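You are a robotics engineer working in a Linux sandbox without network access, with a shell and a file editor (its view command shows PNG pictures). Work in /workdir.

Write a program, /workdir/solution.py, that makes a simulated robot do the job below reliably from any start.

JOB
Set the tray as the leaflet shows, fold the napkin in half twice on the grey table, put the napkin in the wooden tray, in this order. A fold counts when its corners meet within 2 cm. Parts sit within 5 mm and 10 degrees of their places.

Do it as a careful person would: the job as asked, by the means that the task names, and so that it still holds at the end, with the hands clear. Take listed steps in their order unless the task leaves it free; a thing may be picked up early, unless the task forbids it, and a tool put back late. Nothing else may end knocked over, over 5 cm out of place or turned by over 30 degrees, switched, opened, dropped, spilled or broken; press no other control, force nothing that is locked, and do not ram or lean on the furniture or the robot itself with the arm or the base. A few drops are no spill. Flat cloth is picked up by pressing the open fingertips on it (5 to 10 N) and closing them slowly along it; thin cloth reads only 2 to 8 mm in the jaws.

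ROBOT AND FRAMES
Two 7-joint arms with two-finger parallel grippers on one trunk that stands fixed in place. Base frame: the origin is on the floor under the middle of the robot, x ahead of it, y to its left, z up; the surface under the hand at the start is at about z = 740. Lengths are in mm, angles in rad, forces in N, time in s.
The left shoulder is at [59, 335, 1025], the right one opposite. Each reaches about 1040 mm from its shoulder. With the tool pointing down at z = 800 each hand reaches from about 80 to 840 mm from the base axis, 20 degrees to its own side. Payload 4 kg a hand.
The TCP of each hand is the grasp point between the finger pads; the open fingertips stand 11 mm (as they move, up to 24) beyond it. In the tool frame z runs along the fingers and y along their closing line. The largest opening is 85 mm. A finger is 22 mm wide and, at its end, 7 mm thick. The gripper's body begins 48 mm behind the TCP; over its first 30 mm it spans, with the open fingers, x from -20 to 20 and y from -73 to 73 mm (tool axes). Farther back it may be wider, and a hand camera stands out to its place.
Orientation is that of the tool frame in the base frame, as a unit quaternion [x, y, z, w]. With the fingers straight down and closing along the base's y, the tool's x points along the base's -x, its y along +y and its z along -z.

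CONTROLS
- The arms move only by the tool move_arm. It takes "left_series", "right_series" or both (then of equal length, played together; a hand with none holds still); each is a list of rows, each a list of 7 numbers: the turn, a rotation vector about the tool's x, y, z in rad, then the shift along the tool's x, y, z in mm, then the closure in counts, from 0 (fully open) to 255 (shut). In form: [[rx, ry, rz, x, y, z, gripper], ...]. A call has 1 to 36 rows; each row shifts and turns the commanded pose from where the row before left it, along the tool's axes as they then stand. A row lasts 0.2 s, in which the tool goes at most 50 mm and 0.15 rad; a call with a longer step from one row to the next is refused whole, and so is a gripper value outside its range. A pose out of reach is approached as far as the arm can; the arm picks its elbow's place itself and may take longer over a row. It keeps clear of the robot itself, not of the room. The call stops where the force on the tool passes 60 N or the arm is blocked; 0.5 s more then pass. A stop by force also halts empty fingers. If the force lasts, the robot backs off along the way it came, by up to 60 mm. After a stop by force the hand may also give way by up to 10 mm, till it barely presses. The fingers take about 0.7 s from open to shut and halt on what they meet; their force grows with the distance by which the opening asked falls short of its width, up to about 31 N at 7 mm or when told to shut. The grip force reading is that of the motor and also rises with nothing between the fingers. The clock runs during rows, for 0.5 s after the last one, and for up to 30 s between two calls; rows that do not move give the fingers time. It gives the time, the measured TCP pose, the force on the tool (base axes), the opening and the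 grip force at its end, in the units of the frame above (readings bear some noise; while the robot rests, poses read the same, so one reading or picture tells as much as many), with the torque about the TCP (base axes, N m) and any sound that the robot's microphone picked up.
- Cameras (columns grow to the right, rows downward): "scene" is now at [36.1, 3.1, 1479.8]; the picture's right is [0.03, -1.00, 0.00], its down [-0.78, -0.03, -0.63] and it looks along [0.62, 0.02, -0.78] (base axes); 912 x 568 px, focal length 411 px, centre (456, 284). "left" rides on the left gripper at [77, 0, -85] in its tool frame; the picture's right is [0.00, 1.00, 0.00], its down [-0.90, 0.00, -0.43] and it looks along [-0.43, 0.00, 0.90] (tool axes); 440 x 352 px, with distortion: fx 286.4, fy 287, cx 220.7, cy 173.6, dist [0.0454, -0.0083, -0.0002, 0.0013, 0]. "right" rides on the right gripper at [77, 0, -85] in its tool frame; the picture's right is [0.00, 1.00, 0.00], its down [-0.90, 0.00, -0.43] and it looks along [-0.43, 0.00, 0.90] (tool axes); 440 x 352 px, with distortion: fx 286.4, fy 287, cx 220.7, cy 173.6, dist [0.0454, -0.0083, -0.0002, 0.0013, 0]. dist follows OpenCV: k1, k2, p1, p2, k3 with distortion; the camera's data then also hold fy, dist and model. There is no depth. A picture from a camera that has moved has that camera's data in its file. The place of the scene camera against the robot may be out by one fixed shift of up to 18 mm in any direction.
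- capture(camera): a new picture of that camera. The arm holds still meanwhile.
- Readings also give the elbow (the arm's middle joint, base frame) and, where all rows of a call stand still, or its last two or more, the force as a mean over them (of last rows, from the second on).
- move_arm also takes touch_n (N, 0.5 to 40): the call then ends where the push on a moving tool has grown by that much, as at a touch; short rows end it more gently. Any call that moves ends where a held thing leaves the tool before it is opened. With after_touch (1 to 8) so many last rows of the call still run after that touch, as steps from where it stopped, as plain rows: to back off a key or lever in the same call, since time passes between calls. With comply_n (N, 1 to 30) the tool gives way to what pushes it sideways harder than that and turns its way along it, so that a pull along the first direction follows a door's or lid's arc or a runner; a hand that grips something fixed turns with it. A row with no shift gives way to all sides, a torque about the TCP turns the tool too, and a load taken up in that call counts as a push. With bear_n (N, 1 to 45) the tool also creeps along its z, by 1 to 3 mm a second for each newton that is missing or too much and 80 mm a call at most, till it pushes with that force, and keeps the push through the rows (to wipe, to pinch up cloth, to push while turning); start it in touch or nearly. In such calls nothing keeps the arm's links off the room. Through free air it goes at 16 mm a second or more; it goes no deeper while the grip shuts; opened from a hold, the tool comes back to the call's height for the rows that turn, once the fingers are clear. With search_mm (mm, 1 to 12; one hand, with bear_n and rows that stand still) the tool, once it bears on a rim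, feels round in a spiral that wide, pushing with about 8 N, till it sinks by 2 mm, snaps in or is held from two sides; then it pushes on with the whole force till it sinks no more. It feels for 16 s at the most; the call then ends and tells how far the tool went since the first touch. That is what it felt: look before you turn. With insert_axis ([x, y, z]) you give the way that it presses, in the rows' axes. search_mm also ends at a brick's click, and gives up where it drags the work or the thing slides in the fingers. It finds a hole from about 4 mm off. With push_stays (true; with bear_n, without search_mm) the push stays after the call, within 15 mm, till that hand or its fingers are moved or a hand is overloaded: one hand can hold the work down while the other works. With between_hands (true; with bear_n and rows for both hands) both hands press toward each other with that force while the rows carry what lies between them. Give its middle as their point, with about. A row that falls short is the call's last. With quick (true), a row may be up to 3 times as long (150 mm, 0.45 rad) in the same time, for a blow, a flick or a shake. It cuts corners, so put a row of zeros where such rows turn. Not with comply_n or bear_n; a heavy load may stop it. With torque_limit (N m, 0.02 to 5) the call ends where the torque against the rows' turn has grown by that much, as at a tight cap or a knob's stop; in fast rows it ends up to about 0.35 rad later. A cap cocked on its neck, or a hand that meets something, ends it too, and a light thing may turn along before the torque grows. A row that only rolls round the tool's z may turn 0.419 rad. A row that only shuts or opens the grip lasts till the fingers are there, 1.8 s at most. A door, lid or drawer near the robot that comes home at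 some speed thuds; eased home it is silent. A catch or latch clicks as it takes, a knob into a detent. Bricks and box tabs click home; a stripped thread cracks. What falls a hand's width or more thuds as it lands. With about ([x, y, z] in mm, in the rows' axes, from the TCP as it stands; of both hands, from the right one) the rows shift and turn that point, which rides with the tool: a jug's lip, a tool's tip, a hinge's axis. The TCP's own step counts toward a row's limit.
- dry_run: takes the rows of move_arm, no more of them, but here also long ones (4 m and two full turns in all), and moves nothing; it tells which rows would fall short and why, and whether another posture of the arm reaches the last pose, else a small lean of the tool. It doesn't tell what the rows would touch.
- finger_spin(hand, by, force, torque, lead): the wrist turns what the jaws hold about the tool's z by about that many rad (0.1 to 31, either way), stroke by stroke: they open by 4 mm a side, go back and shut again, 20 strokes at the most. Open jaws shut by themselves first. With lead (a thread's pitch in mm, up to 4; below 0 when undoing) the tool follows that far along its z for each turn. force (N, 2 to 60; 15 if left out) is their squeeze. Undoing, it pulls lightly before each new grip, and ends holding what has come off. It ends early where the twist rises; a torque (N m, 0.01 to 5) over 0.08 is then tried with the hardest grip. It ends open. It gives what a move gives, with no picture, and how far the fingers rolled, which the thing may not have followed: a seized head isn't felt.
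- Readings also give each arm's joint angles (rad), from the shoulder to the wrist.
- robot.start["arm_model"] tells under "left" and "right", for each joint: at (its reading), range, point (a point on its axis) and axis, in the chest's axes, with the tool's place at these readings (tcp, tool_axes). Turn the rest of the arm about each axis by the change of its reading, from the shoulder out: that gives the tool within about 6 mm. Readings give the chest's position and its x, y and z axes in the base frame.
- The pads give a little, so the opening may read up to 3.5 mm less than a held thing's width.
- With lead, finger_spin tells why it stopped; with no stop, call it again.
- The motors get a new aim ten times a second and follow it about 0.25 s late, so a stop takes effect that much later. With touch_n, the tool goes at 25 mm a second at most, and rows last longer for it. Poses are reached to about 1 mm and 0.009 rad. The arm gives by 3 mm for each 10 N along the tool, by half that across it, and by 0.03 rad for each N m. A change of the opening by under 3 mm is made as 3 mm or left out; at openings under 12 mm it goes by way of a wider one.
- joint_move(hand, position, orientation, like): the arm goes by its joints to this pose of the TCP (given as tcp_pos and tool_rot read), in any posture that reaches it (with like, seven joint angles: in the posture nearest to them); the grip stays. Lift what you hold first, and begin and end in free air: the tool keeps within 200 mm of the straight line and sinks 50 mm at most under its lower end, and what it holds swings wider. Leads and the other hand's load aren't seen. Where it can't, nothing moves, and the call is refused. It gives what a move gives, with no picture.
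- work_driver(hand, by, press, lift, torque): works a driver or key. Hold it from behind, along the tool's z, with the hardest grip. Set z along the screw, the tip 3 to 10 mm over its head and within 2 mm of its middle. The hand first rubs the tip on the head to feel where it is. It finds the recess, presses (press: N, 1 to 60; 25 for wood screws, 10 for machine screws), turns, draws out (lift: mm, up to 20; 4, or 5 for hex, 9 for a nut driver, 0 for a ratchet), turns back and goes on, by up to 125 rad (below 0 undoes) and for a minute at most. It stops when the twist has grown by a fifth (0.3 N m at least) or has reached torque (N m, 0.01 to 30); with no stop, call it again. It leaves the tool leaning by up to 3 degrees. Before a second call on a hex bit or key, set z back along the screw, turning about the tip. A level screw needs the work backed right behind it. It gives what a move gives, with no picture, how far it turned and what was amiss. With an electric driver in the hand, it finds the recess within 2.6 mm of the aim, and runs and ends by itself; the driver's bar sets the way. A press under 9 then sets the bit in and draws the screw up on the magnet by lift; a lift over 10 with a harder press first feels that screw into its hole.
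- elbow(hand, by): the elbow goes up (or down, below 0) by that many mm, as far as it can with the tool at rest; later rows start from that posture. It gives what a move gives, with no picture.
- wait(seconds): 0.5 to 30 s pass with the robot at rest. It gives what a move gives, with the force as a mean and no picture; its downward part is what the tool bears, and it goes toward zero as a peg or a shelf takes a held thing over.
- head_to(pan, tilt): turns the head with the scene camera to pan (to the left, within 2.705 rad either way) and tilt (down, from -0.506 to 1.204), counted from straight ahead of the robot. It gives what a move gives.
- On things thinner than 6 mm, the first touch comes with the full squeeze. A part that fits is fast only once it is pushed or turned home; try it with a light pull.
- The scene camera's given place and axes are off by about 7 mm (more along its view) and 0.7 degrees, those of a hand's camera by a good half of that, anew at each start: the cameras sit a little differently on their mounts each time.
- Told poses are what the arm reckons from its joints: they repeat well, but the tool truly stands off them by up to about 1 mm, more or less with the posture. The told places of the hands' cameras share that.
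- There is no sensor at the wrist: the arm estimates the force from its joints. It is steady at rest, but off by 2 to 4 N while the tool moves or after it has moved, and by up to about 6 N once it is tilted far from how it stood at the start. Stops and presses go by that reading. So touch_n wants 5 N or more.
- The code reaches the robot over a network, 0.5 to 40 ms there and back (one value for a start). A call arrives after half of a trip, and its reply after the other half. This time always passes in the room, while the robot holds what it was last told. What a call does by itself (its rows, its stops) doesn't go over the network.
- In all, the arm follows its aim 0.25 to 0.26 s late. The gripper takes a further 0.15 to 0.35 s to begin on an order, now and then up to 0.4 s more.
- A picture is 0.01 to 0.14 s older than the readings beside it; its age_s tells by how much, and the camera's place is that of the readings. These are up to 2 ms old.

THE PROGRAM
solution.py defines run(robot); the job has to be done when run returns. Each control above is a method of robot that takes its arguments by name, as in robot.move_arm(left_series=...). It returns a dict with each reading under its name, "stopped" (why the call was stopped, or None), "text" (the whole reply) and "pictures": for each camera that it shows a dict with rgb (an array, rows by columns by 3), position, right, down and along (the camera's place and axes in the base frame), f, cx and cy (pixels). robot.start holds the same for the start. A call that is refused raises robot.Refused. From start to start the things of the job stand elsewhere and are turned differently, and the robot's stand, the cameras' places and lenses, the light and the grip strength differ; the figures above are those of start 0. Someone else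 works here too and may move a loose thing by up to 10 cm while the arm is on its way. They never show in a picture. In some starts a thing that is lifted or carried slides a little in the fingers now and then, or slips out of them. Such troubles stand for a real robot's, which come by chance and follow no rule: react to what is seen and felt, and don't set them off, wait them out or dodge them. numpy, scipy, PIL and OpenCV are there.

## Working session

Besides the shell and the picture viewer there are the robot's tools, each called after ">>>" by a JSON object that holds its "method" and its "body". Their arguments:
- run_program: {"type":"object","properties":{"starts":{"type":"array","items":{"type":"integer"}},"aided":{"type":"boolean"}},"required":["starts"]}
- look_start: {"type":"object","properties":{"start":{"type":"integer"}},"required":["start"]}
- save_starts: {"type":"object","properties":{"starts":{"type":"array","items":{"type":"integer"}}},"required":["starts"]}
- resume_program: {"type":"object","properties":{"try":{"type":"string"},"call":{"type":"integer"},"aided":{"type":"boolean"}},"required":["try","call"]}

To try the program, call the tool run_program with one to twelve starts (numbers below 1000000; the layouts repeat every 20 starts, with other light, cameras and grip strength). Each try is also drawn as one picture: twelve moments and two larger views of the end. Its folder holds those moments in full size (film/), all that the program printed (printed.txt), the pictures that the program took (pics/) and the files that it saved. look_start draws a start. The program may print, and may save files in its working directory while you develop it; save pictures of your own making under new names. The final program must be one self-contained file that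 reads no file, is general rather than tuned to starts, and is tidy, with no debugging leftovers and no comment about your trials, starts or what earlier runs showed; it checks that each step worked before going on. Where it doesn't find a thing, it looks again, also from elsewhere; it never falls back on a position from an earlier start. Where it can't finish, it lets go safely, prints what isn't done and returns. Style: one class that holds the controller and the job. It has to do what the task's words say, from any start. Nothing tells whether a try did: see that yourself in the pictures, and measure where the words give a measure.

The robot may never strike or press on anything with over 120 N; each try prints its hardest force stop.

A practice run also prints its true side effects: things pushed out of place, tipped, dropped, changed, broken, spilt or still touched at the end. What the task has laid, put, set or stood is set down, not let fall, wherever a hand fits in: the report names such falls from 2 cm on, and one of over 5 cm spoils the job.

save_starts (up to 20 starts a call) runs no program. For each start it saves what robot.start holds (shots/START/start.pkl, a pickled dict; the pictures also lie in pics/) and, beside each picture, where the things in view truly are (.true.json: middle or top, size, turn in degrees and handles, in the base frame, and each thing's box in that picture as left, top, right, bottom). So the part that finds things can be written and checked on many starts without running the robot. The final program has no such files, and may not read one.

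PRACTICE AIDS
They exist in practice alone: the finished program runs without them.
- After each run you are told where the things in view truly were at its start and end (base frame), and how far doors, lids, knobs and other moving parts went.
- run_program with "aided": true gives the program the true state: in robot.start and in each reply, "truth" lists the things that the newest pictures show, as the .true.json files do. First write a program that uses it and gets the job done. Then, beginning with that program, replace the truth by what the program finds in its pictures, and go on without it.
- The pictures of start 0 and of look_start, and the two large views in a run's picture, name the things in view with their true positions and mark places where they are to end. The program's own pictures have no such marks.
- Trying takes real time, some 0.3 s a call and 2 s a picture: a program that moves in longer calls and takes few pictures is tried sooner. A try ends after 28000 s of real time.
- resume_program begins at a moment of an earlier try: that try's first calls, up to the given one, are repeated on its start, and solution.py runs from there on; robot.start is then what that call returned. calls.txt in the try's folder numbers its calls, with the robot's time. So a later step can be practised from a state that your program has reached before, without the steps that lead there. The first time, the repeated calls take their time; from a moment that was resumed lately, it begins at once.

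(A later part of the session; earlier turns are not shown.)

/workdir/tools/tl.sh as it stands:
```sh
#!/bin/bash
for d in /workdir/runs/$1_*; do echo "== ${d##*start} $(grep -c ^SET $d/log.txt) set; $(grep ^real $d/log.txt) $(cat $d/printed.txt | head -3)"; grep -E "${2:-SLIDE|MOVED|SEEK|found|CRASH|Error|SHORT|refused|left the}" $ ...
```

>>> {"method": "run_program", "body": {"starts": [160,161,166,169,171,173,174,176,178,163], "aided": true}}

```text
start 160: the program ran to its end; ended at 378 s after 218 calls; force stops 0; side effects: none; picture: runs/033_start160/film.png
truly, at the start (base frame, mm): breakfast tray middle [717.0, -252.0, 751.0], turned 100.0 degrees; egg cup middle [463.0, -140.0, 758.0], turned 90.0 degrees; boiled egg middle [499.0, 12.0, 772.0], turned 90.0 degrees; egg cup middle [531.0, -153.0, 758.0], turned 90.0 degrees; boiled egg middle [499.0, -62.0, 772.0], turned 90.0 degrees; egg spoon middle [493.0, -227.0, 748.0], turned -84.0 degrees; egg spoon middle [472.0, -289.0, 748.0], turned 102.0 degrees; salt pot middle [469.0, -373.0, 768.0], turned -24.0 degrees; pepper pot middle [415.0, -359.0, 768.0], turned 13.0 degrees; mustard pot middle [536.0, -370.0, 757.0], turned -4.0 degrees; mustard lid middle [480.0, 159.0, 754.0], turned 70.0 degrees; napkin middle [710.0, 268.0, 740.0], its own corners [[528.0, 395.0, 741.0], [582.0, 97.0, 741.0], [882.0, 146.0, 741.0], [827.0, 444.0, 741.0]], 100% lying open; grey table top [747.0, 34.0, 740.0], turned 90.0 degrees; wooden tray top [731.0, -330.0, 748.0], turned 100.0 degrees; pulp holder middle [499.0, -25.0, 749.0], turned 90.0 degrees
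truly, at the end (base frame, mm): breakfast tray middle [717.0, -252.0, 751.0], turned 100.0 degrees; boiled egg middle [777.0, -178.0, 796.0], turned 62.0 degrees; boiled egg middle [706.0, -191.0, 796.0], turned 63.0 degrees; mustard lid middle [613.0, -120.0, 793.0], turned 34.0 degrees; napkin middle [710.0, 268.0, 740.0], its own corners [[528.0, 395.0, 741.0], [582.0, 97.0, 741.0], [882.0, 146.0, 741.0], [827.0, 444.0, 741.0]], 100% lying open

start 161: the program ran to its end; ended at 388 s after 218 calls; force stops 0; side effects: none; picture: runs/033_start161/film.png
truly, at the start (base frame, mm): breakfast tray middle [617.0, -150.0, 751.0], turned -84.0 degrees; egg cup middle [313.0, -157.0, 758.0], turned -180.0 degrees; boiled egg middle [379.0, 13.0, 772.0], turned 82.0 degrees; egg cup middle [415.0, -150.0, 758.0], turned -52.0 degrees; boiled egg middle [375.0, 215.0, 768.0], turned -179.0 degrees; egg spoon middle [311.0, -405.0, 748.0], turned 0.0 degrees; egg spoon middle [369.0, -254.0, 748.0], turned 90.0 degrees; salt pot middle [442.0, -372.0, 768.0], turned -102.0 degrees; pepper pot middle [362.0, -354.0, 768.0], turned 79.0 degrees; mustard pot middle [426.0, -319.0, 757.0], turned 95.0 degrees; mustard lid middle [357.0, 143.0, 754.0], turned -23.0 degrees; napkin middle [594.0, 258.0, 740.0], its own corners [[428.0, 405.0, 741.0], [447.0, 103.0, 741.0], [750.0, 117.0, 741.0], [731.0, 418.0, 741.0]], 100% lying open; grey table top [647.0, 34.0, 740.0], turned 90.0 degrees; wooden tray top [608.0, -70.0, 748.0], turned -84.0 degrees; pulp holder middle [374.0, -24.0, 749.0], turned 82.0 degrees; breakfast leaflet middle [876.0, -166.0, 873.0], turned -90.0 degrees
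truly, at the end (base frame, mm): breakfast tray middle [617.0, -150.0, 751.0], turned -84.0 degrees; egg cup middle [627.0, -211.0, 770.0], turned 155.0 degrees; boiled egg middle [554.0, -219.0, 796.0], turned 48.0 degrees; egg cup middle [554.0, -219.0, 770.0], turned -60.0 degrees; boiled egg middle [628.0, -210.0, 796.0], turned 130.0 degrees; mustard lid middle [713.0, -290.0, 793.0], turned -82.0 degrees; napkin middle [594.0, 258.0, 740.0], its own corners [[428.0, 405.0, 741.0], [447.0, 103.0, 741.0], [750.0, 117.0, 741.0], [731.0, 418.0, 741.0]], 100% lying open; grey table top [647.0, 34.0, 740.0], turned 90.0 degrees; wooden tray top [608.0, -70.0, 748.0], turned -84.0 degrees

start 166: the program ran to its end; ended at 401 s after 230 calls; force stops 0; side effects: none; picture: runs/033_start166/film.png
truly, at the start (base frame, mm): breakfast tray middle [580.0, -93.0, 751.0], turned 93.0 degrees; egg cup middle [398.0, -15.0, 758.0], turned 114.0 degrees; boiled egg middle [313.0, 108.0, 772.0], turned 85.0 degrees; egg cup middle [374.0, -98.0, 758.0], turned 99.0 degrees; boiled egg middle [306.0, 34.0, 772.0], turned 85.0 degrees; egg spoon middle [320.0, -165.0, 748.0], turned -84.0 degrees; egg spoon middle [323.0, -381.0, 748.0], turned 171.0 degrees; salt pot middle [334.0, -277.0, 768.0], turned -170.0 degrees; pepper pot middle [419.0, -210.0, 768.0], turned -90.0 degrees; mustard pot middle [393.0, -312.0, 757.0], turned 60.0 degrees; mustard lid middle [308.0, 180.0, 754.0], turned -77.0 degrees; napkin middle [512.0, 347.0, 740.0], its own corners [[354.0, 503.0, 741.0], [357.0, 200.0, 741.0], [660.0, 198.0, 741.0], [657.0, 500.0, 741.0]], 100% lying open; grey table top [597.0, 84.0, 740.0], turned 90.0 degrees; wooden tray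 top [584.0, -173.0, 748.0], turned 93.0 degrees; pulp holder middle [309.0, 71.0, 749.0], turned 85.0 degrees; breakfast leaflet middle [827.0, -97.0, 873.0], turned -92.0 degrees
truly, at the end (base frame, mm): breakfast tray middle [580.0, -93.0, 751.0], turned 93.0 degrees; egg cup middle [648.0, -27.0, 770.0], turned 101.0 degrees; napkin middle [512.0, 347.0, 740.0], its own corners [[354.0, 503.0, 741.0], [357.0, 200.0, 741.0], [660.0, 198.0, 741.0], [657.0, 500.0, 741.0]], 100% lying open; grey table top [597.0, 84.0, 740.0], turned 90.0 degrees

start 169: the program ran to its end; ended at 358 s after 203 calls; force stops 0; side effects: none; picture: runs/033_start169/film.png
truly, at the start (base frame, mm): breakfast tray middle [732.0, -154.0, 751.0], turned -92.0 degrees; egg cup middle [449.0, -113.0, 758.0], turned -99.0 degrees; boiled egg middle [538.0, 18.0, 772.0], turned 93.0 degrees; egg cup middle [558.0, -134.0, 758.0], turned 99.0 degrees; boiled egg middle [543.0, -56.0, 772.0], turned 93.0 degrees; egg spoon middle [519.0, -205.0, 748.0], turned -99.0 degrees; egg spoon middle [494.0, -260.0, 748.0], turned -90.0 degrees; salt pot middle [466.0, -349.0, 768.0], turned -73.0 degrees; pepper pot middle [473.0, -405.0, 768.0], turned -174.0 degrees; mustard pot middle [570.0, -339.0, 757.0], turned -60.0 degrees; mustard lid middle [474.0, 97.0, 754.0], turned -102.0 degrees; napkin middle [697.0, 264.0, 740.0], its own corners [[605.0, 465.0, 741.0], [501.0, 181.0, 741.0], [784.0, 71.0, 741.0], [888.0, 355.0, 741.0]], 100% lying open; grey table top [747.0, 34.0, 740.0], turned 90.0 degrees; wooden tray top [735.0, -74.0, 748.0], turned -92.0 degrees; pulp holder middle [540.0, -19.0, 749.0], turned 93.0 degrees
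truly, at the end (base frame, mm): breakfast tray middle [732.0, -154.0, 751.0], turned -92.0 degrees; boiled egg middle [658.0, -212.0, 796.0], turned 68.0 degrees; boiled egg middle [731.0, -216.0, 796.0], turned 77.0 degrees; mustard lid middle [804.0, -307.0, 793.0], turned -145.0 degrees; napkin middle [697.0, 264.0, 740.0], its own corners [[605.0, 465.0, 741.0], [501.0, 181.0, 741.0], [784.0, 71.0, 741.0], [888.0, 355.0, 741.0]], 100% lying open; wooden tray top [735.0, -74.0, 748.0], turned -92.0 degrees

start 171: the program ran to its end; ended at 421 s after 250 calls; force stops 0; side effects: none; picture: runs/033_start171/film.png
truly, at the start (base frame, mm): breakfast tray middle [612.0, -140.0, 751.0], turned -97.0 degrees; egg cup middle [347.0, -126.0, 758.0], turned 89.0 degrees; boiled egg middle [404.0, 36.0, 772.0], turned 81.0 degrees; egg cup middle [426.0, -120.0, 758.0], turned 74.0 degrees; boiled egg middle [392.0, -37.0, 772.0], turned 81.0 degrees; egg spoon middle [368.0, -216.0, 748.0], turned -96.0 degrees; egg spoon middle [399.0, -262.0, 748.0], turned -92.0 degrees; salt pot middle [415.0, -379.0, 768.0], turned -39.0 degrees; pepper pot middle [329.0, -402.0, 768.0], turned 175.0 degrees; mustard pot middle [341.0, -324.0, 757.0], turned -32.0 degrees; mustard lid middle [350.0, 147.0, 754.0], turned -135.0 degrees; napkin middle [577.0, 242.0, 740.0], its own corners [[417.0, 396.0, 741.0], [424.0, 93.0, 741.0], [727.0, 94.0, 741.0], [721.0, 397.0, 741.0]], 100% lying open; grey table top [647.0, 34.0, 740.0], turned 90.0 degrees; wooden tray top [621.0, -60.0, 748.0], turned -97.0 degrees; pulp holder middle [398.0, 0.0, 749.0], turned 81.0 degrees; breakfast leaflet middle [870.0, -178.0, 873.0], turned -90.0 degrees
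truly, at the end (base frame, mm): breakfast tray middle [611.0, -139.0, 751.0], turned -97.0 degrees; boiled egg middle [531.0, -191.0, 796.0], turned 56.0 degrees; egg cup middle [531.0, -191.0, 770.0], turned 32.0 degrees; boiled egg middle [604.0, -201.0, 796.0], turned 56.0 degrees; napkin middle [577.0, 242.0, 740.0], its own corners [[417.0, 396.0, 741.0], [424.0, 93.0, 741.0], [727.0, 94.0, 741.0], [721.0, 397.0, 741.0]], 100% lying open; grey table top [647.0, 34.0, 740.0], turned 90.0 degrees; wooden tray top [621.0, -60.0, 748.0], turned -97.0 degrees

start 173: the program ran to its end; ended at 159 s after 77 calls; force stops 0; side effects: none; picture: runs/033_start173/film.png
truly, at the start (base frame, mm): breakfast tray middle [659.0, -137.0, 751.0], turned -92.0 degrees; egg cup middle [403.0, -153.0, 758.0], turned 93.0 degrees; boiled egg middle [409.0, 40.0, 772.0], turned 85.0 degrees; egg cup middle [490.0, -140.0, 758.0], turned 89.0 degrees; boiled egg middle [403.0, -33.0, 772.0], turned 85.0 degrees; egg spoon middle [460.0, -214.0, 748.0], turned -100.0 degrees; egg spoon middle [458.0, -293.0, 748.0], turned -97.0 degrees; salt pot middle [453.0, -369.0, 768.0], turned -73.0 degrees; pepper pot middle [386.0, -405.0, 768.0], turned -19.0 degrees; mustard pot middle [603.0, -385.0, 757.0], turned -42.0 degrees; mustard lid middle [401.0, 203.0, 754.0], turned -108.0 degrees; napkin middle [605.0, 246.0, 740.0], its own corners [[455.0, 410.0, 741.0], [442.0, 108.0, 741.0], [745.0, 89.0, 741.0], [758.0, 391.0, 741.0]], 100% lying open; grey table top [697.0, 34.0, 740.0], turned 90.0 degrees; wooden tray top [661.0, -57.0, 748.0], turned -92.0 degrees; pulp holder middle [406.0, 3.0, 749.0], turned 85.0 degrees
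truly, at the end (base frame, mm): breakfast tray middle [659.0, -137.0, 751.0], turned -92.0 degrees; egg cup middle [403.0, -153.0, 758.0], turned 93.0 degrees; boiled egg middle [409.0, 40.0, 772.0], turned 85.0 degrees; egg cup middle [490.0, -140.0, 758.0], turned 89.0 degrees; boiled egg middle [403.0, -33.0, 772.0], turned 85.0 degrees; mustard lid middle [401.0, 203.0, 754.0], turned -108.0 degrees; napkin middle [605.0, 246.0, 740.0], its own corners [[455.0, 410.0, 741.0], [442.0, 108.0, 741.0], [745.0, 89.0, 741.0], [758.0, 391.0, 741.0]], 100% lying open; grey table top [697.0, 34.0, 740.0], turned 90.0 degrees; wooden tray top [661.0, -57.0, 748.0], turned -92.0 degrees
Not done: the mustard pot is out of reach

start 174: the program ran to its end; ended at 168 s after 90 calls; force stops 0; side effects: none; picture: runs/033_start174/film.png
truly, at the start (base frame, mm): breakfast tray middle [710.0, -150.0, 751.0], turned -94.0 degrees; egg cup middle [421.0, -44.0, 758.0], turned 157.0 degrees; boiled egg middle [520.0, 32.0, 772.0], turned 84.0 degrees; egg cup middle [506.0, -146.0, 758.0], turned 106.0 degrees; boiled egg middle [513.0, -42.0, 772.0], turned 84.0 degrees; egg spoon middle [471.0, -210.0, 748.0], turned -97.0 degrees; egg spoon middle [495.0, -264.0, 748.0], turned -88.0 degrees; salt pot middle [434.0, -386.0, 768.0], turned 130.0 degrees; pepper pot middle [460.0, -316.0, 768.0], turned 122.0 degrees; mustard pot middle [520.0, -330.0, 757.0], turned 90.0 degrees; mustard lid middle [477.0, 215.0, 754.0], turned -40.0 degrees; napkin middle [686.0, 256.0, 740.0], its own corners [[531.0, 415.0, 741.0], [528.0, 113.0, 741.0], [832.0, 104.0, 741.0], [834.0, 406.0, 741.0]], 100% lying open; grey table top [747.0, 34.0, 740.0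], turned 90.0 degrees; wooden tray top [716.0, -71.0, 748.0], turned -94.0 degrees; pulp holder middle [517.0, -5.0, 749.0], turned 84.0 degrees
truly, at the end (base frame, mm): breakfast tray middle [710.0, -150.0, 751.0], turned -94.0 degrees; egg cup middle [421.0, -44.0, 758.0], turned 157.0 degrees; boiled egg middle [520.0, 32.0, 772.0], turned 84.0 degrees; boiled egg middle [513.0, -42.0, 772.0], turned 84.0 degrees; mustard lid middle [477.0, 215.0, 754.0], turned -40.0 degrees; napkin middle [686.0, 256.0, 740.0], its own corners [[531.0, 415.0, 741.0], [528.0, 113.0, 741.0], [832.0, 104.0, 741.0], [834.0, 406.0, 741.0]], 100% lying open; grey table top [747.0, 34.0, 740.0], turned 90.0 degrees; wooden tray top [716.0, -71.0, 748.0], turned -94.0 degrees
Not done: the mustard is lost

start 176: the program ran to its end; ended at 341 s after 203 calls; force stops 0; side effects: none; picture: runs/033_start176/film.png
truly, at the start (base frame, mm): breakfast tray middle [698.0, -54.0, 751.0], turned -91.0 degrees; egg cup middle [444.0, -41.0, 758.0], turned 100.0 degrees; boiled egg middle [459.0, 116.0, 772.0], turned 84.0 degrees; egg cup middle [537.0, -56.0, 758.0], turned 96.0 degrees; boiled egg middle [451.0, 43.0, 772.0], turned 84.0 degrees; egg spoon middle [468.0, -117.0, 748.0], turned -97.0 degrees; egg spoon middle [495.0, -165.0, 748.0], turned -88.0 degrees; salt pot middle [444.0, -211.0, 768.0], turned -84.0 degrees; pepper pot middle [501.0, -278.0, 768.0], turned 13.0 degrees; mustard pot middle [599.0, -297.0, 757.0], turned -131.0 degrees; mustard lid middle [449.0, 274.0, 754.0], turned 3.0 degrees; napkin middle [682.0, 334.0, 740.0], its own corners [[546.0, 509.0, 741.0], [508.0, 209.0, 741.0], [809.0, 166.0, 741.0],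 [847.0, 466.0, 741.0]], 100% lying open; grey table top [747.0, 134.0, 740.0], turned 90.0 degrees; wooden tray top [699.0, 26.0, 748.0], turned -91.0 degrees; pulp holder middle [455.0, 79.0, 749.0], turned 84.0 degrees
truly, at the end (base frame, mm): breakfast tray middle [698.0, -54.0, 751.0], turned -91.0 degrees; boiled egg middle [626.0, -115.0, 796.0], turned 49.0 degrees; egg cup middle [625.0, -115.0, 770.0], turned 78.0 degrees; boiled egg middle [699.0, -116.0, 796.0], turned 58.0 degrees; mustard lid middle [774.0, -207.0, 793.0], turned -49.0 degrees; napkin middle [682.0, 334.0, 740.0], its own corners [[546.0, 509.0, 741.0], [508.0, 209.0, 741.0], [809.0, 166.0, 741.0], [847.0, 466.0, 741.0]], 100% lying open; grey table top [747.0, 134.0, 740.0], turned 90.0 degrees

start 178: the program ran to its end; ended at 344 s after 202 calls; force stops 0; side effects: none; picture: runs/033_start178/film.png
truly, at the start (base frame, mm): breakfast tray middle [679.0, -93.0, 751.0], turned -85.0 degrees; egg cup middle [377.0, -107.0, 758.0], turned -8.0 degrees; boiled egg middle [415.0, 56.0, 772.0], turned 108.0 degrees; egg cup middle [453.0, -108.0, 758.0], turned 83.0 degrees; boiled egg middle [438.0, -15.0, 772.0], turned 108.0 degrees; egg spoon middle [437.0, -171.0, 748.0], turned -89.0 degrees; egg spoon middle [438.0, -238.0, 748.0], turned -87.0 degrees; salt pot middle [383.0, -324.0, 768.0], turned 156.0 degrees; pepper pot middle [501.0, -287.0, 768.0], turned 113.0 degrees; mustard pot middle [491.0, -351.0, 757.0], turned 139.0 degrees; mustard lid middle [405.0, 136.0, 754.0], turned -88.0 degrees; napkin middle [637.0, 301.0, 740.0], its own corners [[497.0, 474.0, 741.0], [466.0, 173.0, 741.0], [768.0, 135.0, 741.0], [799.0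, 436.0, 741.0]], 100% lying open; grey table top [697.0, 84.0, 740.0], turned 90.0 degrees; wooden tray top [672.0, -13.0, 748.0], turned -85.0 degrees; pulp holder middle [426.0, 21.0, 749.0], turned 108.0 degrees
truly, at the end (base frame, mm): breakfast tray middle [679.0, -93.0, 751.0], turned -85.0 degrees; egg cup middle [613.0, -162.0, 770.0], turned -25.0 degrees; boiled egg middle [687.0, -154.0, 796.0], turned 74.0 degrees; egg cup middle [686.0, -154.0, 770.0], turned 74.0 degrees; boiled egg middle [613.0, -162.0, 796.0], turned 82.0 degrees; mustard lid middle [771.0, -236.0, 793.0], turned -130.0 degrees; napkin middle [637.0, 301.0, 740.0], its own corners [[497.0, 474.0, 741.0], [466.0, 173.0, 741.0], [768.0, 135.0, 741.0], [799.0, 436.0, 741.0]], 100% lying open; grey table top [697.0, 84.0, 740.0], turned 90.0 degrees

start 163: the program ran to its end; ended at 398 s after 230 calls; force stops 0; side effects: none; picture: runs/033_start163/film.png
truly, at the start (base frame, mm): breakfast tray middle [603.0, -129.0, 751.0], turned -91.0 degrees; egg cup middle [537.0, -404.0, 758.0], turned 169.0 degrees; boiled egg middle [355.0, 156.0, 768.0], turned 179.0 degrees; egg cup middle [406.0, -152.0, 758.0], turned 102.0 degrees; boiled egg middle [369.0, -68.0, 772.0], turned 92.0 degrees; egg spoon middle [354.0, -217.0, 748.0], turned 82.0 degrees; egg spoon middle [395.0, -264.0, 748.0], turned -88.0 degrees; salt pot middle [369.0, -375.0, 768.0], turned -112.0 degrees; pepper pot middle [370.0, -316.0, 768.0], turned -131.0 degrees; mustard pot middle [435.0, -346.0, 757.0], turned -53.0 degrees; mustard lid middle [302.0, 87.0, 754.0], turned -159.0 degrees; napkin middle [601.0, 273.0, 740.0], its own corners [[424.0, 407.0, 741.0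], [466.0, 108.0, 741.0], [768.0, 144.0, 741.0], [726.0, 444.0, 741.0]], 100% lying open; grey table top [647.0, 34.0, 740.0], turned 90.0 degrees; wooden tray top [604.0, -49.0, 748.0], turned -91.0 degrees; pulp holder middle [368.0, -31.0, 749.0], turned 92.0 degrees; breakfast leaflet middle [853.0, -160.0, 873.0], turned -87.0 degrees
truly, at the end (base frame, mm): breakfast tray middle [603.0, -129.0, 751.0], turned -91.0 degrees; boiled egg middle [529.0, -189.0, 796.0], turned 137.0 degrees; egg cup middle [529.0, -189.0, 770.0], turned 93.0 degrees; boiled egg middle [605.0, -190.0, 796.0], turned 64.0 degrees; mustard lid middle [679.0, -279.0, 793.0], turned 146.0 degrees; napkin middle [601.0, 273.0, 740.0], its own corners [[424.0, 407.0, 741.0], [466.0, 108.0, 741.0], [768.0, 144.0, 741.0], [726.0, 444.0, 741.0]], 100% lying open; grey table top [647.0, 34.0, 740.0], turned 90.0 degrees; wooden tray top [604.0, -49.0, 748.0], turned -91.0 degrees
```

```bash
cd /workdir && tools/tl.sh 033 | head -150
```

```text
== 160 10 set; real 575 clock 363.9 calls 212 
  [148] MOVED egg cup [[703.0, -192.0, 770.0], [777.0, -179.0, 770.0]] -> [ 706. -192.  770.] tcp [ 708. -191.  810.]
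  [164] SLIDE egg [-1.  1. 16.  1.] -> [-4.  0. 16.  8.] at [777.0, -178.0, 796.0] w 51.1
== 161 10 set; real 579 clock 375.6 calls 212 
== 163 10 set; real 588 clock 384.1 calls 224 
  [181] MOVED egg spoon [[354.0, -217.0, 748.0], [395.0, -264.0, 748.0]] -> [ 432. -346.  748.] tcp [ 391. -263.  770.]
  SEEK spoon
  found spoon s0.72 e(1.4,1.3) 2.2d
== 166 10 set; real 575 clock 386.0 calls 224 
  [110] MOVED egg cup [[398.0, -15.0, 758.0], [374.0, -98.0, 758.0]] -> [425. -86. 758.] tcp [375. -98. 827.]
  SEEK cup
  found cup s0.67 e(0.5,-0.3)
  [191] SLIDE egg [-1. -1. 22.  8.] -> [-1.  1. 22. 12.] at [649.0, -29.0, 796.0] w 51.7
== 169 10 set; real 533 clock 345.5 calls 197 
  [164] SLIDE egg [-0. -1. 13.  0.] -> [-3.  0. 15.  8.] at [658.0, -212.0, 796.0] w 51.2
== 171 10 set; real 675 clock 406.8 calls 244 
  [85] SLIDE shaker [-1. -1. 37.  2.] -> [-0. -4. 38.  0.] at [675.0, -246.0, 780.0] w 38.2
  [145] MOVED egg cup [[604.0, -202.0, 770.0], [426.0, -120.0, 758.0]] -> [ 351. -164.  758.] tcp [ 427. -119.  826.]
  SEEK cup
  found cup s0.67 e(0.7,0.7)
  [165] stopped: row 4 (right hand): the held thing left the tool; the comma [ 351. -163.  834.] w 20.7 F [-0.7, 0.3, -1.1]
== 173 0 set; real 260 clock 145.1 calls 72 Not done: the mustard pot is out of reach
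  SEEK mustard
  found mustard s0.41 e(31.8,712.7)
== 174 0 set; real 258 clock 150.2 calls 85 Not done: the mustard is lost
  SEEK mustard
== 176 10 set; real 537 clock 328.5 calls 197 
== 178 10 set; real 519 clock 331.8 calls 197 
```

```bash
cd /workdir && wc -l src/* tools/* && cat src/a_head.py src/b_motion.py
```

```text
   158 src/a_head.py
   109 src/b_motion.py
   158 src/c_vision.py
   376 src/d_tray.py
    79 src/dev.py
   811 src/final.txt
    10 src/z_tail.py
   109 tools/base.py
     1 tools/cl.sh
   211 tools/cloth.py
     8 tools/crop.py
   105 tools/det.py
    59 tools/edge.py
     1 tools/fix030.pkl
    14 tools/hang.py
    41 tools/jay.py
     3 tools/logs.sh
     2 tools/mk.sh
     2 tools/mk2.sh
    14 tools/mont.py
    12 tools/off.py
    47 tools/pat.py
    15 tools/rect.py
     2 tools/rs.sh
    16 tools/sheet.py
    26 tools/st.py
     2 tools/tl.sh
    45 tools/vis0.py
  2436 total
"""Set the breakfast tray, fold the napkin in half twice and lay it in the tray.

Lengths are in mm, angles in rad, forces in N; places are in the robot's base frame.
"""
from types import SimpleNamespace as Record

import cv2
import numpy as np
from scipy.ndimage import map_coordinates
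from scipy.optimize import least_squares
from scipy.spatial.transform import Rotation

X, Y, Z = np.eye(3)
TABLE = 740.0

# The robot.
HANDS = ("left", "right")
SHOULDER = {"left": np.array([59, 335, 1025.0]), "right": np.array([59, -335, 1025.0])}
UPPER_ARM, FOREARM, HAND = 420.8, 314.3, 309.0
NEAREST, FARTHEST = 265.0, 712.0  # usable distances from shoulder to wrist
CAMERA_AT, CAMERA_AXIS = np.array([77, 0, -85.0]), np.array([-0.43, 0, 0.903])
OPEN = 85.0


def unit(v):
    return np.asarray(v, float) / np.linalg.norm(v)


def flat(v):
    return np.array([v[0], v[1], 0.0])


def left_of(v):
    return np.array([-v[1], v[0], 0.0])


def heading(v):
    return np.arctan2(v[1], v[0])


def toward(angle):
    return np.array([np.cos(angle), np.sin(angle), 0.0])


def wrap(angle):
    return (angle + np.pi) % (2 * np.pi) - np.pi


def apart(a, b):
    """Level distance between points."""
    return np.linalg.norm(np.asarray(a)[..., :2] - np.asarray(b)[..., :2], axis=-1)


def grid(*axes):
    return np.stack(np.meshgrid(*axes, indexing="ij"), -1).reshape(-1, len(axes)).astype(float)


def tool(yaw, lean=0.0, side=0.0):
    """Tool axes: fingers down, camera toward yaw, leaning away from the camera and sideways."""
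    c, s = np.cos(yaw), np.sin(yaw)
    return np.array([[c, s, 0], [s, -c, 0], [0, 0, -1]]) @ Rotation.from_rotvec([side, lean, 0]).as_matrix()


def tool_angles(axes):
    """Yaw, lean and side of these tool axes."""
    up = axes.T @ -Z
    axis = np.cross(up, Z)
    tilt = axis * np.arctan2(np.linalg.norm(axis), up[2]) / max(np.linalg.norm(axis), 1e-9)
    upright = axes @ Rotation.from_rotvec(-tilt).as_matrix()
    return np.array([heading(upright[:, 0]), tilt[1], tilt[0]])


def tilted(axes, lean):
    """The axes with the wrist leant along a level vector, by its length."""
    return Rotation.from_rotvec(np.cross(Z, flat(lean))).as_matrix() @ axes


def fingertip(opening):
    """How far the fingertips stand beyond the TCP."""
    return np.sqrt(56.8 ** 2 - (37 - (OPEN - opening) / 2) ** 2) - 32


def ring(x, y, rx, ry, height, count=20):
    """Points of an ellipse, each as x, y, height and the angle of its outward normal."""
    a = np.arange(count) * 2 * np.pi / count
    normal = np.arctan2(rx * np.sin(a), ry * np.cos(a))
    return np.c_[x + rx * np.cos(a), y + ry * np.sin(a), np.full(count, height), normal]


def circles(*sizes):
    return np.vstack([np.zeros((0, 4))] + [ring(0, 0, r, r, height) for r, height in sizes])


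def box(x, y, length, width, height, step=7, corner=3):
    """Points of a rectangle without its rounded corners, in the form that ring gives."""
    def spread(size):
        return np.linspace(corner - size / 2, size / 2 - corner, max(2, round(size / step)))
    points = []
    for s in (-1, 1):
        points += [(x + t, y + s * width / 2, height, s * np.pi / 2) for t in spread(length)]
        points += [(x + s * length / 2, y + t, height, (1 - s) * np.pi / 2) for t in spread(width)]
    return np.array(points)


# The tray, in its own frame: x toward the insert, y toward the row of pots.
POT_PLACES = {"mustard pot": (150, 78.5), "pepper pot": (100, 78.5), "salt pot": (50, 78.5)}
CUP_PLACES = ((62, 2.3), (62, -71.8))
SPOON_PLACES = ((118, -32.8), (158, -32.8))
COMPARTMENT = (-80, 0)
TRAY_FLOOR, RECESS_FLOOR, INSERT_TOP, TRAY_RIM = 8.0, 12.0, 16.0, 22.0
LID_SEAT, EGG_SEAT, HOLDER_SEAT = 27.0, 16.0, 4.0  # heights above the foot of what bears them
RECESSES = np.vstack([ring(*at, 18, 18, INSERT_TOP, 24) for at in POT_PLACES.values()]
                     + [ring(*at, 24.5, 24.5, INSERT_TOP, 24) for at in CUP_PLACES]
                     + [box(*at, 27, 114, INSERT_TOP, corner=9) for at in SPOON_PLACES])

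# How things look: rims are edges, body is the profile (radius, height) of a round thing, and
# the spots have the hue. Discs (x, radius) up to height stand for a thing as an obstacle.
# It is gripped offset along its x, where it is width wide, with the fingertips at tips.
SHAPES = {
    "cup": Record(rims=circles((24, 36), (21, 36)), body=[(24, 36), (21, 1)], hue="blue",
                  spots=circles((18, 36)), discs=[(0, 24)], height=36, width=48, tips=20),
    "mustard": Record(rims=circles((17.5, 34), (14.5, 34)), body=[(17.5, 34), (15, 0)], hue="red",
                      spots=circles((12, 34)), discs=[(0, 17.5)], height=34, width=35, tips=17),
    "lid": Record(rims=np.vstack([ring(0, 0, 17.3, 17.3, 8, 32), ring(0, 0, 7, 7, 21, 8)]), hue="red",
                  spots=circles((12, 10)), discs=[(0, 17.5)], height=28, width=14, tips=13),
    "spoon": Record(rims=np.vstack([ring(37, 0, 15.5, 11, 6), box(-20.5, 0, 64, 12, 14)]), hue="yellow",
                    spots=box(-20.5, 0, 54, 4, 16), discs=[(-45, 8), (-30, 8), (-15, 8), (3, 8), (37, 14)],
                    height=16, width=12, tips=5, offset=-8),
    "egg": Record(rims=circles(), hue="grey", spots=circles((12, 40)),
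                  body=[(7, 54.5), (12.5, 50), (17, 44), (20, 36), (21.5, 26), (20.3, 17), (17, 10), (12, 4)],
                  discs=[(0, 21.5)], height=56, width=43, tips=19.5),
    "shaker": Record(rims=circles((11.5, 57)), body=[(11.5, 57), (15.2, 50), (15.2, 44), (14.5, 0)],
                     hue="grey", spots=circles((7, 57)), discs=[(0, 15)], height=57, width=30, tips=28),
    "holder": Record(rims=box(0, 0, 132, 60, 18, corner=10), hue="grey", spots=box(0, 0, 120, 50, 18, 30),
                     discs=[(x, 33) for x in (-42, -14, 14, 42)], height=18),
    "tray": Record(rims=np.vstack([RECESSES[::3], box(0, 0, 380, 230, TRAY_RIM - 3, 20, 20)]), hue="wood",
                   spots=box(0, 0, 320, 170, INSERT_TOP, 60, 20), height=TRAY_RIM,
                   discs=[]),
}
PART_COUNTS = {"cup": 2, "mustard": 1, "lid": 1, "spoon": 2, "egg": 2, "shaker": 2}
GOOD_MATCH = {"cup": 0.3, "mustard": 0.4, "lid": 0.42, "spoon": 0.4, "egg": 0.35, "shaker": 0.3}


class BreakfastJob:
    """The controller and the job. A step that cannot be finished raises RuntimeError."""

    def __init__(self, robot):
        self.robot = robot
        self.now = robot.start
        self.asked = dict.fromkeys(HANDS, OPEN)  # the opening last asked of each gripper
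        self.mount = {camera: np.zeros(6) for camera in HANDS + ("scene",)}  # camera corrections
        self.grey = {}  # the table's colour in each camera
        self.front = None  # x of the table's front edge
        self.tray = None
        self.holder = None
        self.parts = []
        self.held = None

    # ------------------------------------------------------------------ motion

    def pose(self, hand):
        return (np.array(self.now[hand + "_tcp_pos"], float),
                Rotation.from_quat(self.now[hand + "_tool_rot"]).as_matrix())

    def opening(self, hand):
        return self.now[hand + "_gripper_width"]

    def waypoints(self, hand, way):
        """States (position, tool angles, opening) from the present one along the way.

        A waypoint is (position, axes, opening, least number of rows); what is None or left
        out stays. The yaw keeps within half a turn of the arm's direction, as the wrist does.
        """
        last = [*self.pose(hand), self.asked[hand]]
        states = []
        for point in [()] + list(way):
            for i, value in enumerate(point[:3]):
                if value is not None:
                    last[i] = value
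            angles, arm = tool_angles(last[1]), heading(last[0] - SHOULDER[hand])
            angles[0] = arm + wrap(angles[0] - arm)
            states.append(np.r_[last[0], angles, last[2]])
        return states

    def move(self, ways, step=25.0, turn=0.12, **options):
        """Moves each hand along its way, in step with the other. Tells why it stopped, if so."""
        states = {hand: self.waypoints(hand, way) for hand, way in ways.items()}
        rows = {hand: [] for hand in ways}
        for i, points in enumerate(zip(*ways.values())):
            changes = np.array([path[i + 1] - path[i] for path in states.values()])
            count = int(np.ceil(max(np.linalg.norm(changes[:, :3], axis=1).max() / step,
                                    np.linalg.norm(changes[:, 3:6], axis=1).max() / turn,
                                    *[point[3] if len(point) > 3 else 1 for point in points])))
            for hand, path in states.items():
                between = np.linspace(path[i], path[i + 1], count + 1)
                for a, b in zip(between, between[1:]):
                    axes = tool(*a[3:6])
                    spin = Rotation.from_matrix(axes.T @ tool(*b[3:6])).as_rotvec()
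                    closure = np.clip(3 * (OPEN - b[6]), 0, 255)
                    rows[hand].append(np.r_[spin, axes.T @ (b[:3] - a[:3]), closure].tolist())
        for hand, path in states.items():
            self.asked[hand] = path[-1][6]
        for i in range(0, len(next(iter(rows.values()))), 36):
            series = {hand + "_series": its[i:i + 36] for hand, its in rows.items()}
            self.now = self.robot.move_arm(**series, **options)
            if self.now["stopped"]:
                return self.now["stopped"]
        return None

    def go(self, hand, *way, **options):
        return self.move({hand: way}, **options)

    def grip(self, hand, opening):
        self.go(hand, (None, None, opening))

    @staticmethod
    def stretch(hand, position, axes):
        return np.linalg.norm(position - HAND * axes[:, 2] - SHOULDER[hand])

    @staticmethod
    def posture(hand, position, axes):
        """Joint angles near this pose with the elbow straight above the arm's line."""
        wrist = position - HAND * axes[:, 2] - SHOULDER[hand]
        span = np.clip(np.linalg.norm(wrist), NEAREST - 20, UPPER_ARM + FOREARM - 2)
        arm, mirror = heading(wrist), 1 if hand == "right" else -1
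        lift = (np.arctan2(np.hypot(*wrist[:2]), wrist[2])
                - np.arccos((UPPER_ARM ** 2 + span ** 2 - FOREARM ** 2) / (2 * UPPER_ARM * span)))
        bend = np.arccos((span ** 2 - UPPER_ARM ** 2 - FOREARM ** 2) / (2 * UPPER_ARM * FOREARM))
        rest = Rotation.from_euler("ZY", [arm, lift + bend]).inv() * Rotation.from_matrix(axes)
        twist, pitch, roll = rest.as_euler("ZYZ")
        if abs(twist) > 2.2:
            twist, pitch, roll = wrap(twist + np.pi), -pitch, roll + np.pi
        return np.array([mirror * arm, lift, 0, bend, -mirror * twist, pitch, mirror * wrap(np.pi - roll)])

    def travel(self, hand, position, axes):
        """Takes an empty hand to a pose through the free air above everything on the table."""
        safe = TABLE + 155
        here = self.pose(hand)[0]
        if here[2] < safe - 5:
            self.go(hand, (flat(here) + safe * Z,), step=35)
        above = flat(position) + max(position[2], safe) * Z
        try:
            self.now = self.robot.joint_move(hand=hand, position=above.tolist(),
                                             orientation=Rotation.from_matrix(axes).as_quat().tolist(),
                                             like=self.posture(hand, above, axes).tolist())
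            stopped = self.now["stopped"]
        except self.robot.Refused:
            stopped = self.go(hand, (above, axes), step=40)
        if not stopped and position[2] < safe:
            stopped = self.go(hand, (position, axes), step=35)
        if stopped:
            raise RuntimeError(f"the {hand} arm was stopped on its way: {stopped}")

    def park(self, hand):
        """Stretches the arm out high at its own side, clear of the other and of the head's view."""
        self.travel(hand, np.array([740, SHOULDER[hand][1], 1140]), tool(0, 0.95))

    def viewpoint(self, hand, target, distance, yaw=0.0, lean=0.3):
        """A pose in reach with the camera aimed at the target; yaw counts from the arm's direction."""
        outward = unit(flat(target - SHOULDER[hand]))
        for extra in sorted(np.arange(-0.8, 0.9, 0.04), key=abs):
            axes = tilted(tool(heading(outward) + yaw, lean), -extra * outward)
            position = target - axes @ (CAMERA_AXIS * distance + CAMERA_AT)
            if NEAREST + 35 < self.stretch(hand, position, axes) < FARTHEST - 10:
                break
        return position, axes
```

```bash
cd /workdir && cat src/c_vision.py
```

```text
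    # ------------------------------------------------------------------ seeing

    def picture(self, camera):
        shot = self.robot.capture(camera=camera)["pictures"][camera]
        return Record(camera=camera, rgb=shot["rgb"], position=np.array(shot["position"]),
                      axes=np.array([shot["right"], shot["down"], shot["along"]]).T,
                      focal=(shot["f"], shot.get("fy", shot["f"])), centre=(shot["cx"] - 0.5, shot["cy"] - 0.5),
                      lens=shot.get("dist", np.zeros(5)), gap=self.asked.get(camera))

    def look(self, hand, target, distance, yaw=0.0, lean=0.3):
        self.travel(hand, *self.viewpoint(hand, target, distance, yaw, lean))
        return self.picture(hand)

    def camera_pose(self, pic):
        mount = self.mount[pic.camera]
        return pic.position + pic.axes @ mount[:3], pic.axes @ Rotation.from_rotvec(mount[3:]).as_matrix()

    def project(self, pic, points):
        """Column and row of the points, and whether they are in view and not behind the fingers."""
        eye, axes = self.camera_pose(pic)
        local = (points - eye) @ axes
        x, y = np.moveaxis(local[..., :2] / np.maximum(local[..., 2:], 1), -1, 0)
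        k1, k2, p1, p2, k3 = pic.lens
        r2 = np.minimum(x * x + y * y, 2)
        radial = 1 + r2 * (k1 + r2 * (k2 + r2 * k3))
        col = pic.focal[0] * (x * radial + 2 * p1 * x * y + p2 * (r2 + 2 * x * x)) + pic.centre[0]
        row = pic.focal[1] * (y * radial + 2 * p2 * x * y + p1 * (r2 + 2 * y * y)) + pic.centre[1]
        rows, cols = pic.rgb.shape[:2]
        seen = (col > 2) & (col < cols - 3) & (row > 2) & (row < rows - 3)
        if pic.gap == OPEN:
            seen &= (row < pic.centre[1] + 35) | (abs(col - pic.centre[0]) < 86)
        elif pic.gap is not None:
            seen &= row < pic.centre[1] + 12
        return col, row, seen

    def overhead(self, pic, low, high):
        """The picture as seen from above between two corners on the table, with edges and hues.

        An edge is a complex number with twice the gradient's angle, and a size of about 1
        wherever the picture has a clear line, be it bright or in shadow.
        """
        eye, axes = self.camera_pose(pic)
        scale = max(pic.focal[0] * axes[2, 2] / (TABLE + 20 - eye[2]), 0.6)
        x, y = np.meshgrid(*[np.arange(low[i], high[i], 1 / scale) for i in (0, 1)], indexing="ij")
        col, row, seen = self.project(pic, np.stack([x, y, np.full_like(x, TABLE)], -1))
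        rgb = cv2.remap(pic.rgb, col.astype(np.float32), row.astype(np.float32), cv2.INTER_LINEAR)
        logs = np.log(cv2.GaussianBlur(rgb / np.float32(self.grey.get(pic.camera, 1)), (0, 0), 0.8) + 12)
        slope = np.gradient(logs, axis=0) + 1j * np.gradient(logs, axis=1)
        power = (abs(slope) ** 2).sum(2) + 1e-9
        usual = cv2.GaussianBlur(power, (0, 0), 3) + power / 2 + 0.03 ** 2
        warm, yellow = logs[..., 0] - logs[..., 1], logs[..., 1] - logs[..., 2]
        hues = {"blue": warm + yellow < -0.35,
                "red": (warm > 0.4) & (yellow < 0.3),
                "yellow": (yellow > 0.45) & (warm < 0.4),
                "wood": (warm > 0.15) & (warm < 0.6) & (yellow > 0.2),
                "grey": (abs(warm) < 0.25) & (abs(yellow) < 0.4)}
        return Record(rgb=rgb, seen=seen, light=logs.mean(2), warm=warm, yellow=yellow, hues=hues,
                      edge=seen * (slope ** 2).sum(2) / np.sqrt(power * usual),
                      low=np.array(low[:2]), scale=scale, foot=complex(*eye[:2]), height=eye[2] - TABLE)

    def learn_grey(self, pics, low, high):
        """Takes the colour that prevails on this part of the table as the camera's grey."""
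        views = [self.overhead(pic, low, high) for pic in pics]
        pixels = np.vstack([view.rgb[view.seen] for view in views]) + 1.0
        self.grey[pics[0].camera] = np.median(pixels / pixels.mean(1, keepdims=True), axis=0)

    @staticmethod
    def sample(view, layer, at, smooth=False):
        """Values of a layer at table points given as x + iy; zero outside the view."""
        i, j = (at.real - view.low[0]) * view.scale, (at.imag - view.low[1]) * view.scale
        if smooth:
            return map_coordinates(layer, [i, j], order=1)
        i, j = np.rint(i).astype(int), np.rint(j).astype(int)
        rows, cols = layer.shape
        return layer[i.clip(0, rows - 1), j.clip(0, cols - 1)] * ((i >= 0) & (i < rows) & (j >= 0) & (j < cols))

    @staticmethod
    def cast(view, points, poses, base):
        """Where the points of a thing at these poses (x, y, yaw) appear in the view, and their normals."""
        turn = np.exp(1j * poses[:, 2:])
        at = poses[:, :1] + 1j * poses[:, 1:2] + turn * (points[:, 0] + 1j * points[:, 1])
        growth = view.height / (view.height - base - points[:, 2])
        return view.foot + (at - view.foot) * growth, turn * np.exp(1j * points[:, 3])

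    @staticmethod
    def silhouette(view, body, poses, base):
        """Outline points and normals of a round body, as the hull of its circles in the view."""
        radius, height = np.array(body, float).T
        growth = view.height / (view.height - base - height)
        radius = radius * growth
        offset = poses[:, :1] + 1j * poses[:, 1:2] - view.foot + 1e-6
        around = np.exp(1j * np.arange(20) * np.pi / 10)
        outer = (abs(offset)[..., None] * growth * around.real[:, None] + radius).argmax(2)
        normals = [offset / abs(offset) * around]
        points = [view.foot + offset * growth[outer] + normals[0] * radius[outer]]
        if height[-2] - height[-1] > 20:
            share = np.linspace(0.15, 0.85, 5)
            slant = np.arccos(np.clip((radius[-1] - radius[-2]) / abs(offset) / (growth[-2] - growth[-1]), -1, 1))
            for side in (-1, 1):
                normals.append(offset / abs(offset) * np.exp(1j * side * slant) * np.ones(5))
                points.append(view.foot + offset * np.interp(share, (0, 1), growth[-2:])
                              + normals[-1] * np.interp(share, (0, 1), radius[-2:]))
        return np.hstack(points), np.hstack(normals)

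    def match(self, views, kind, poses, base, smooth=False):
        """How well a thing of this kind explains the views at each pose: up to about 0.8."""
        shape = SHAPES[kind]
        edges, hue, weight = np.zeros((3, len(poses)))
        for view in views:
            spots = self.cast(view, shape.spots, poses, base)[0]
            some = self.sample(view, view.seen, spots.mean(1))
            at, normal = self.cast(view, shape.rims, poses[some], base)
            if hasattr(shape, "body"):
                at, normal = map(np.hstack, zip((at, normal), self.silhouette(view, shape.body, poses[some], base)))
            share = self.sample(view, view.seen, at).mean(1)
            edges[some] += (self.sample(view, view.edge, at, smooth) / normal ** 2).real.mean(1)
            hue[some] += share * self.sample(view, view.hues[shape.hue], spots[some]).mean(1)
            weight[some] += share
        return edges / (weight + 0.2) * np.minimum(2 * hue / (weight + 1e-6), 1)

    def best_match(self, views, kind, poses, base=0.0, step=1.0):
        """The thing at the best of these poses, refined, with its score."""
        if not len(poses):
            return Record(kind=kind, score=0.0)
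        scores = [self.match(views, kind, poses[i:i + 20000], base) for i in range(0, len(poses), 20000)]
        pose = poses[np.concatenate(scores).argmax()]
        size = np.linalg.norm(SHAPES[kind].rims[:, :2], axis=1).max(initial=0)
        for fine in (step, step / 3, step / 8):
            shifts = np.arange(-3, 4) * fine
            near = pose + grid(shifts, shifts, shifts / size if size > 30 else [0])
            scores = self.match(views, kind, near, base, smooth=True)
            pose = near[scores.argmax()]
        return Record(kind=kind, at=np.r_[pose[:2], TABLE + base], yaw=pose[2], score=scores.max())

    def search(self, views, kind, places, base=0.0):
        """The best match for a part among these places (x, y)."""
        shape, poses = SHAPES[kind], np.c_[places, np.zeros(len(places))]
        if shape.hue != "grey":
            middle = np.array([[0, 0, shape.spots[0, 2], 0]])
            spread = np.ones((3, 3) if kind == "spoon" else (25, 25))
            poses = poses[sum(self.sample(view, cv2.dilate(np.uint8(view.hues[shape.hue] & view.seen), spread),
                                          self.cast(view, middle, poses, base)[0][:, 0]) for view in views) > 0]
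        if kind == "spoon":
            poses = (poses[:, None] + grid([0], [0], np.arange(0, 2 * np.pi, 0.07))).reshape(-1, 3)
        return self.best_match(views, kind, poses, base)

    @staticmethod
    def front_edge(views):
        """The x at which the dark floor gives way to the table."""
        xs = np.arange(150, 520, 0.5)
        rises = []
        for view in views:
            at = xs[:, None] + 1j * np.arange(-350, 350, 10)
            rise = np.gradient(BreakfastJob.sample(view, view.light, at, smooth=True), axis=0)
            whole = cv2.erode(np.uint8(view.seen), np.ones((7, 7)), borderValue=0)
            rises.append(rise * BreakfastJob.sample(view, whole, at))
        return xs[np.hstack(rises).sum(1).argmax()]
```

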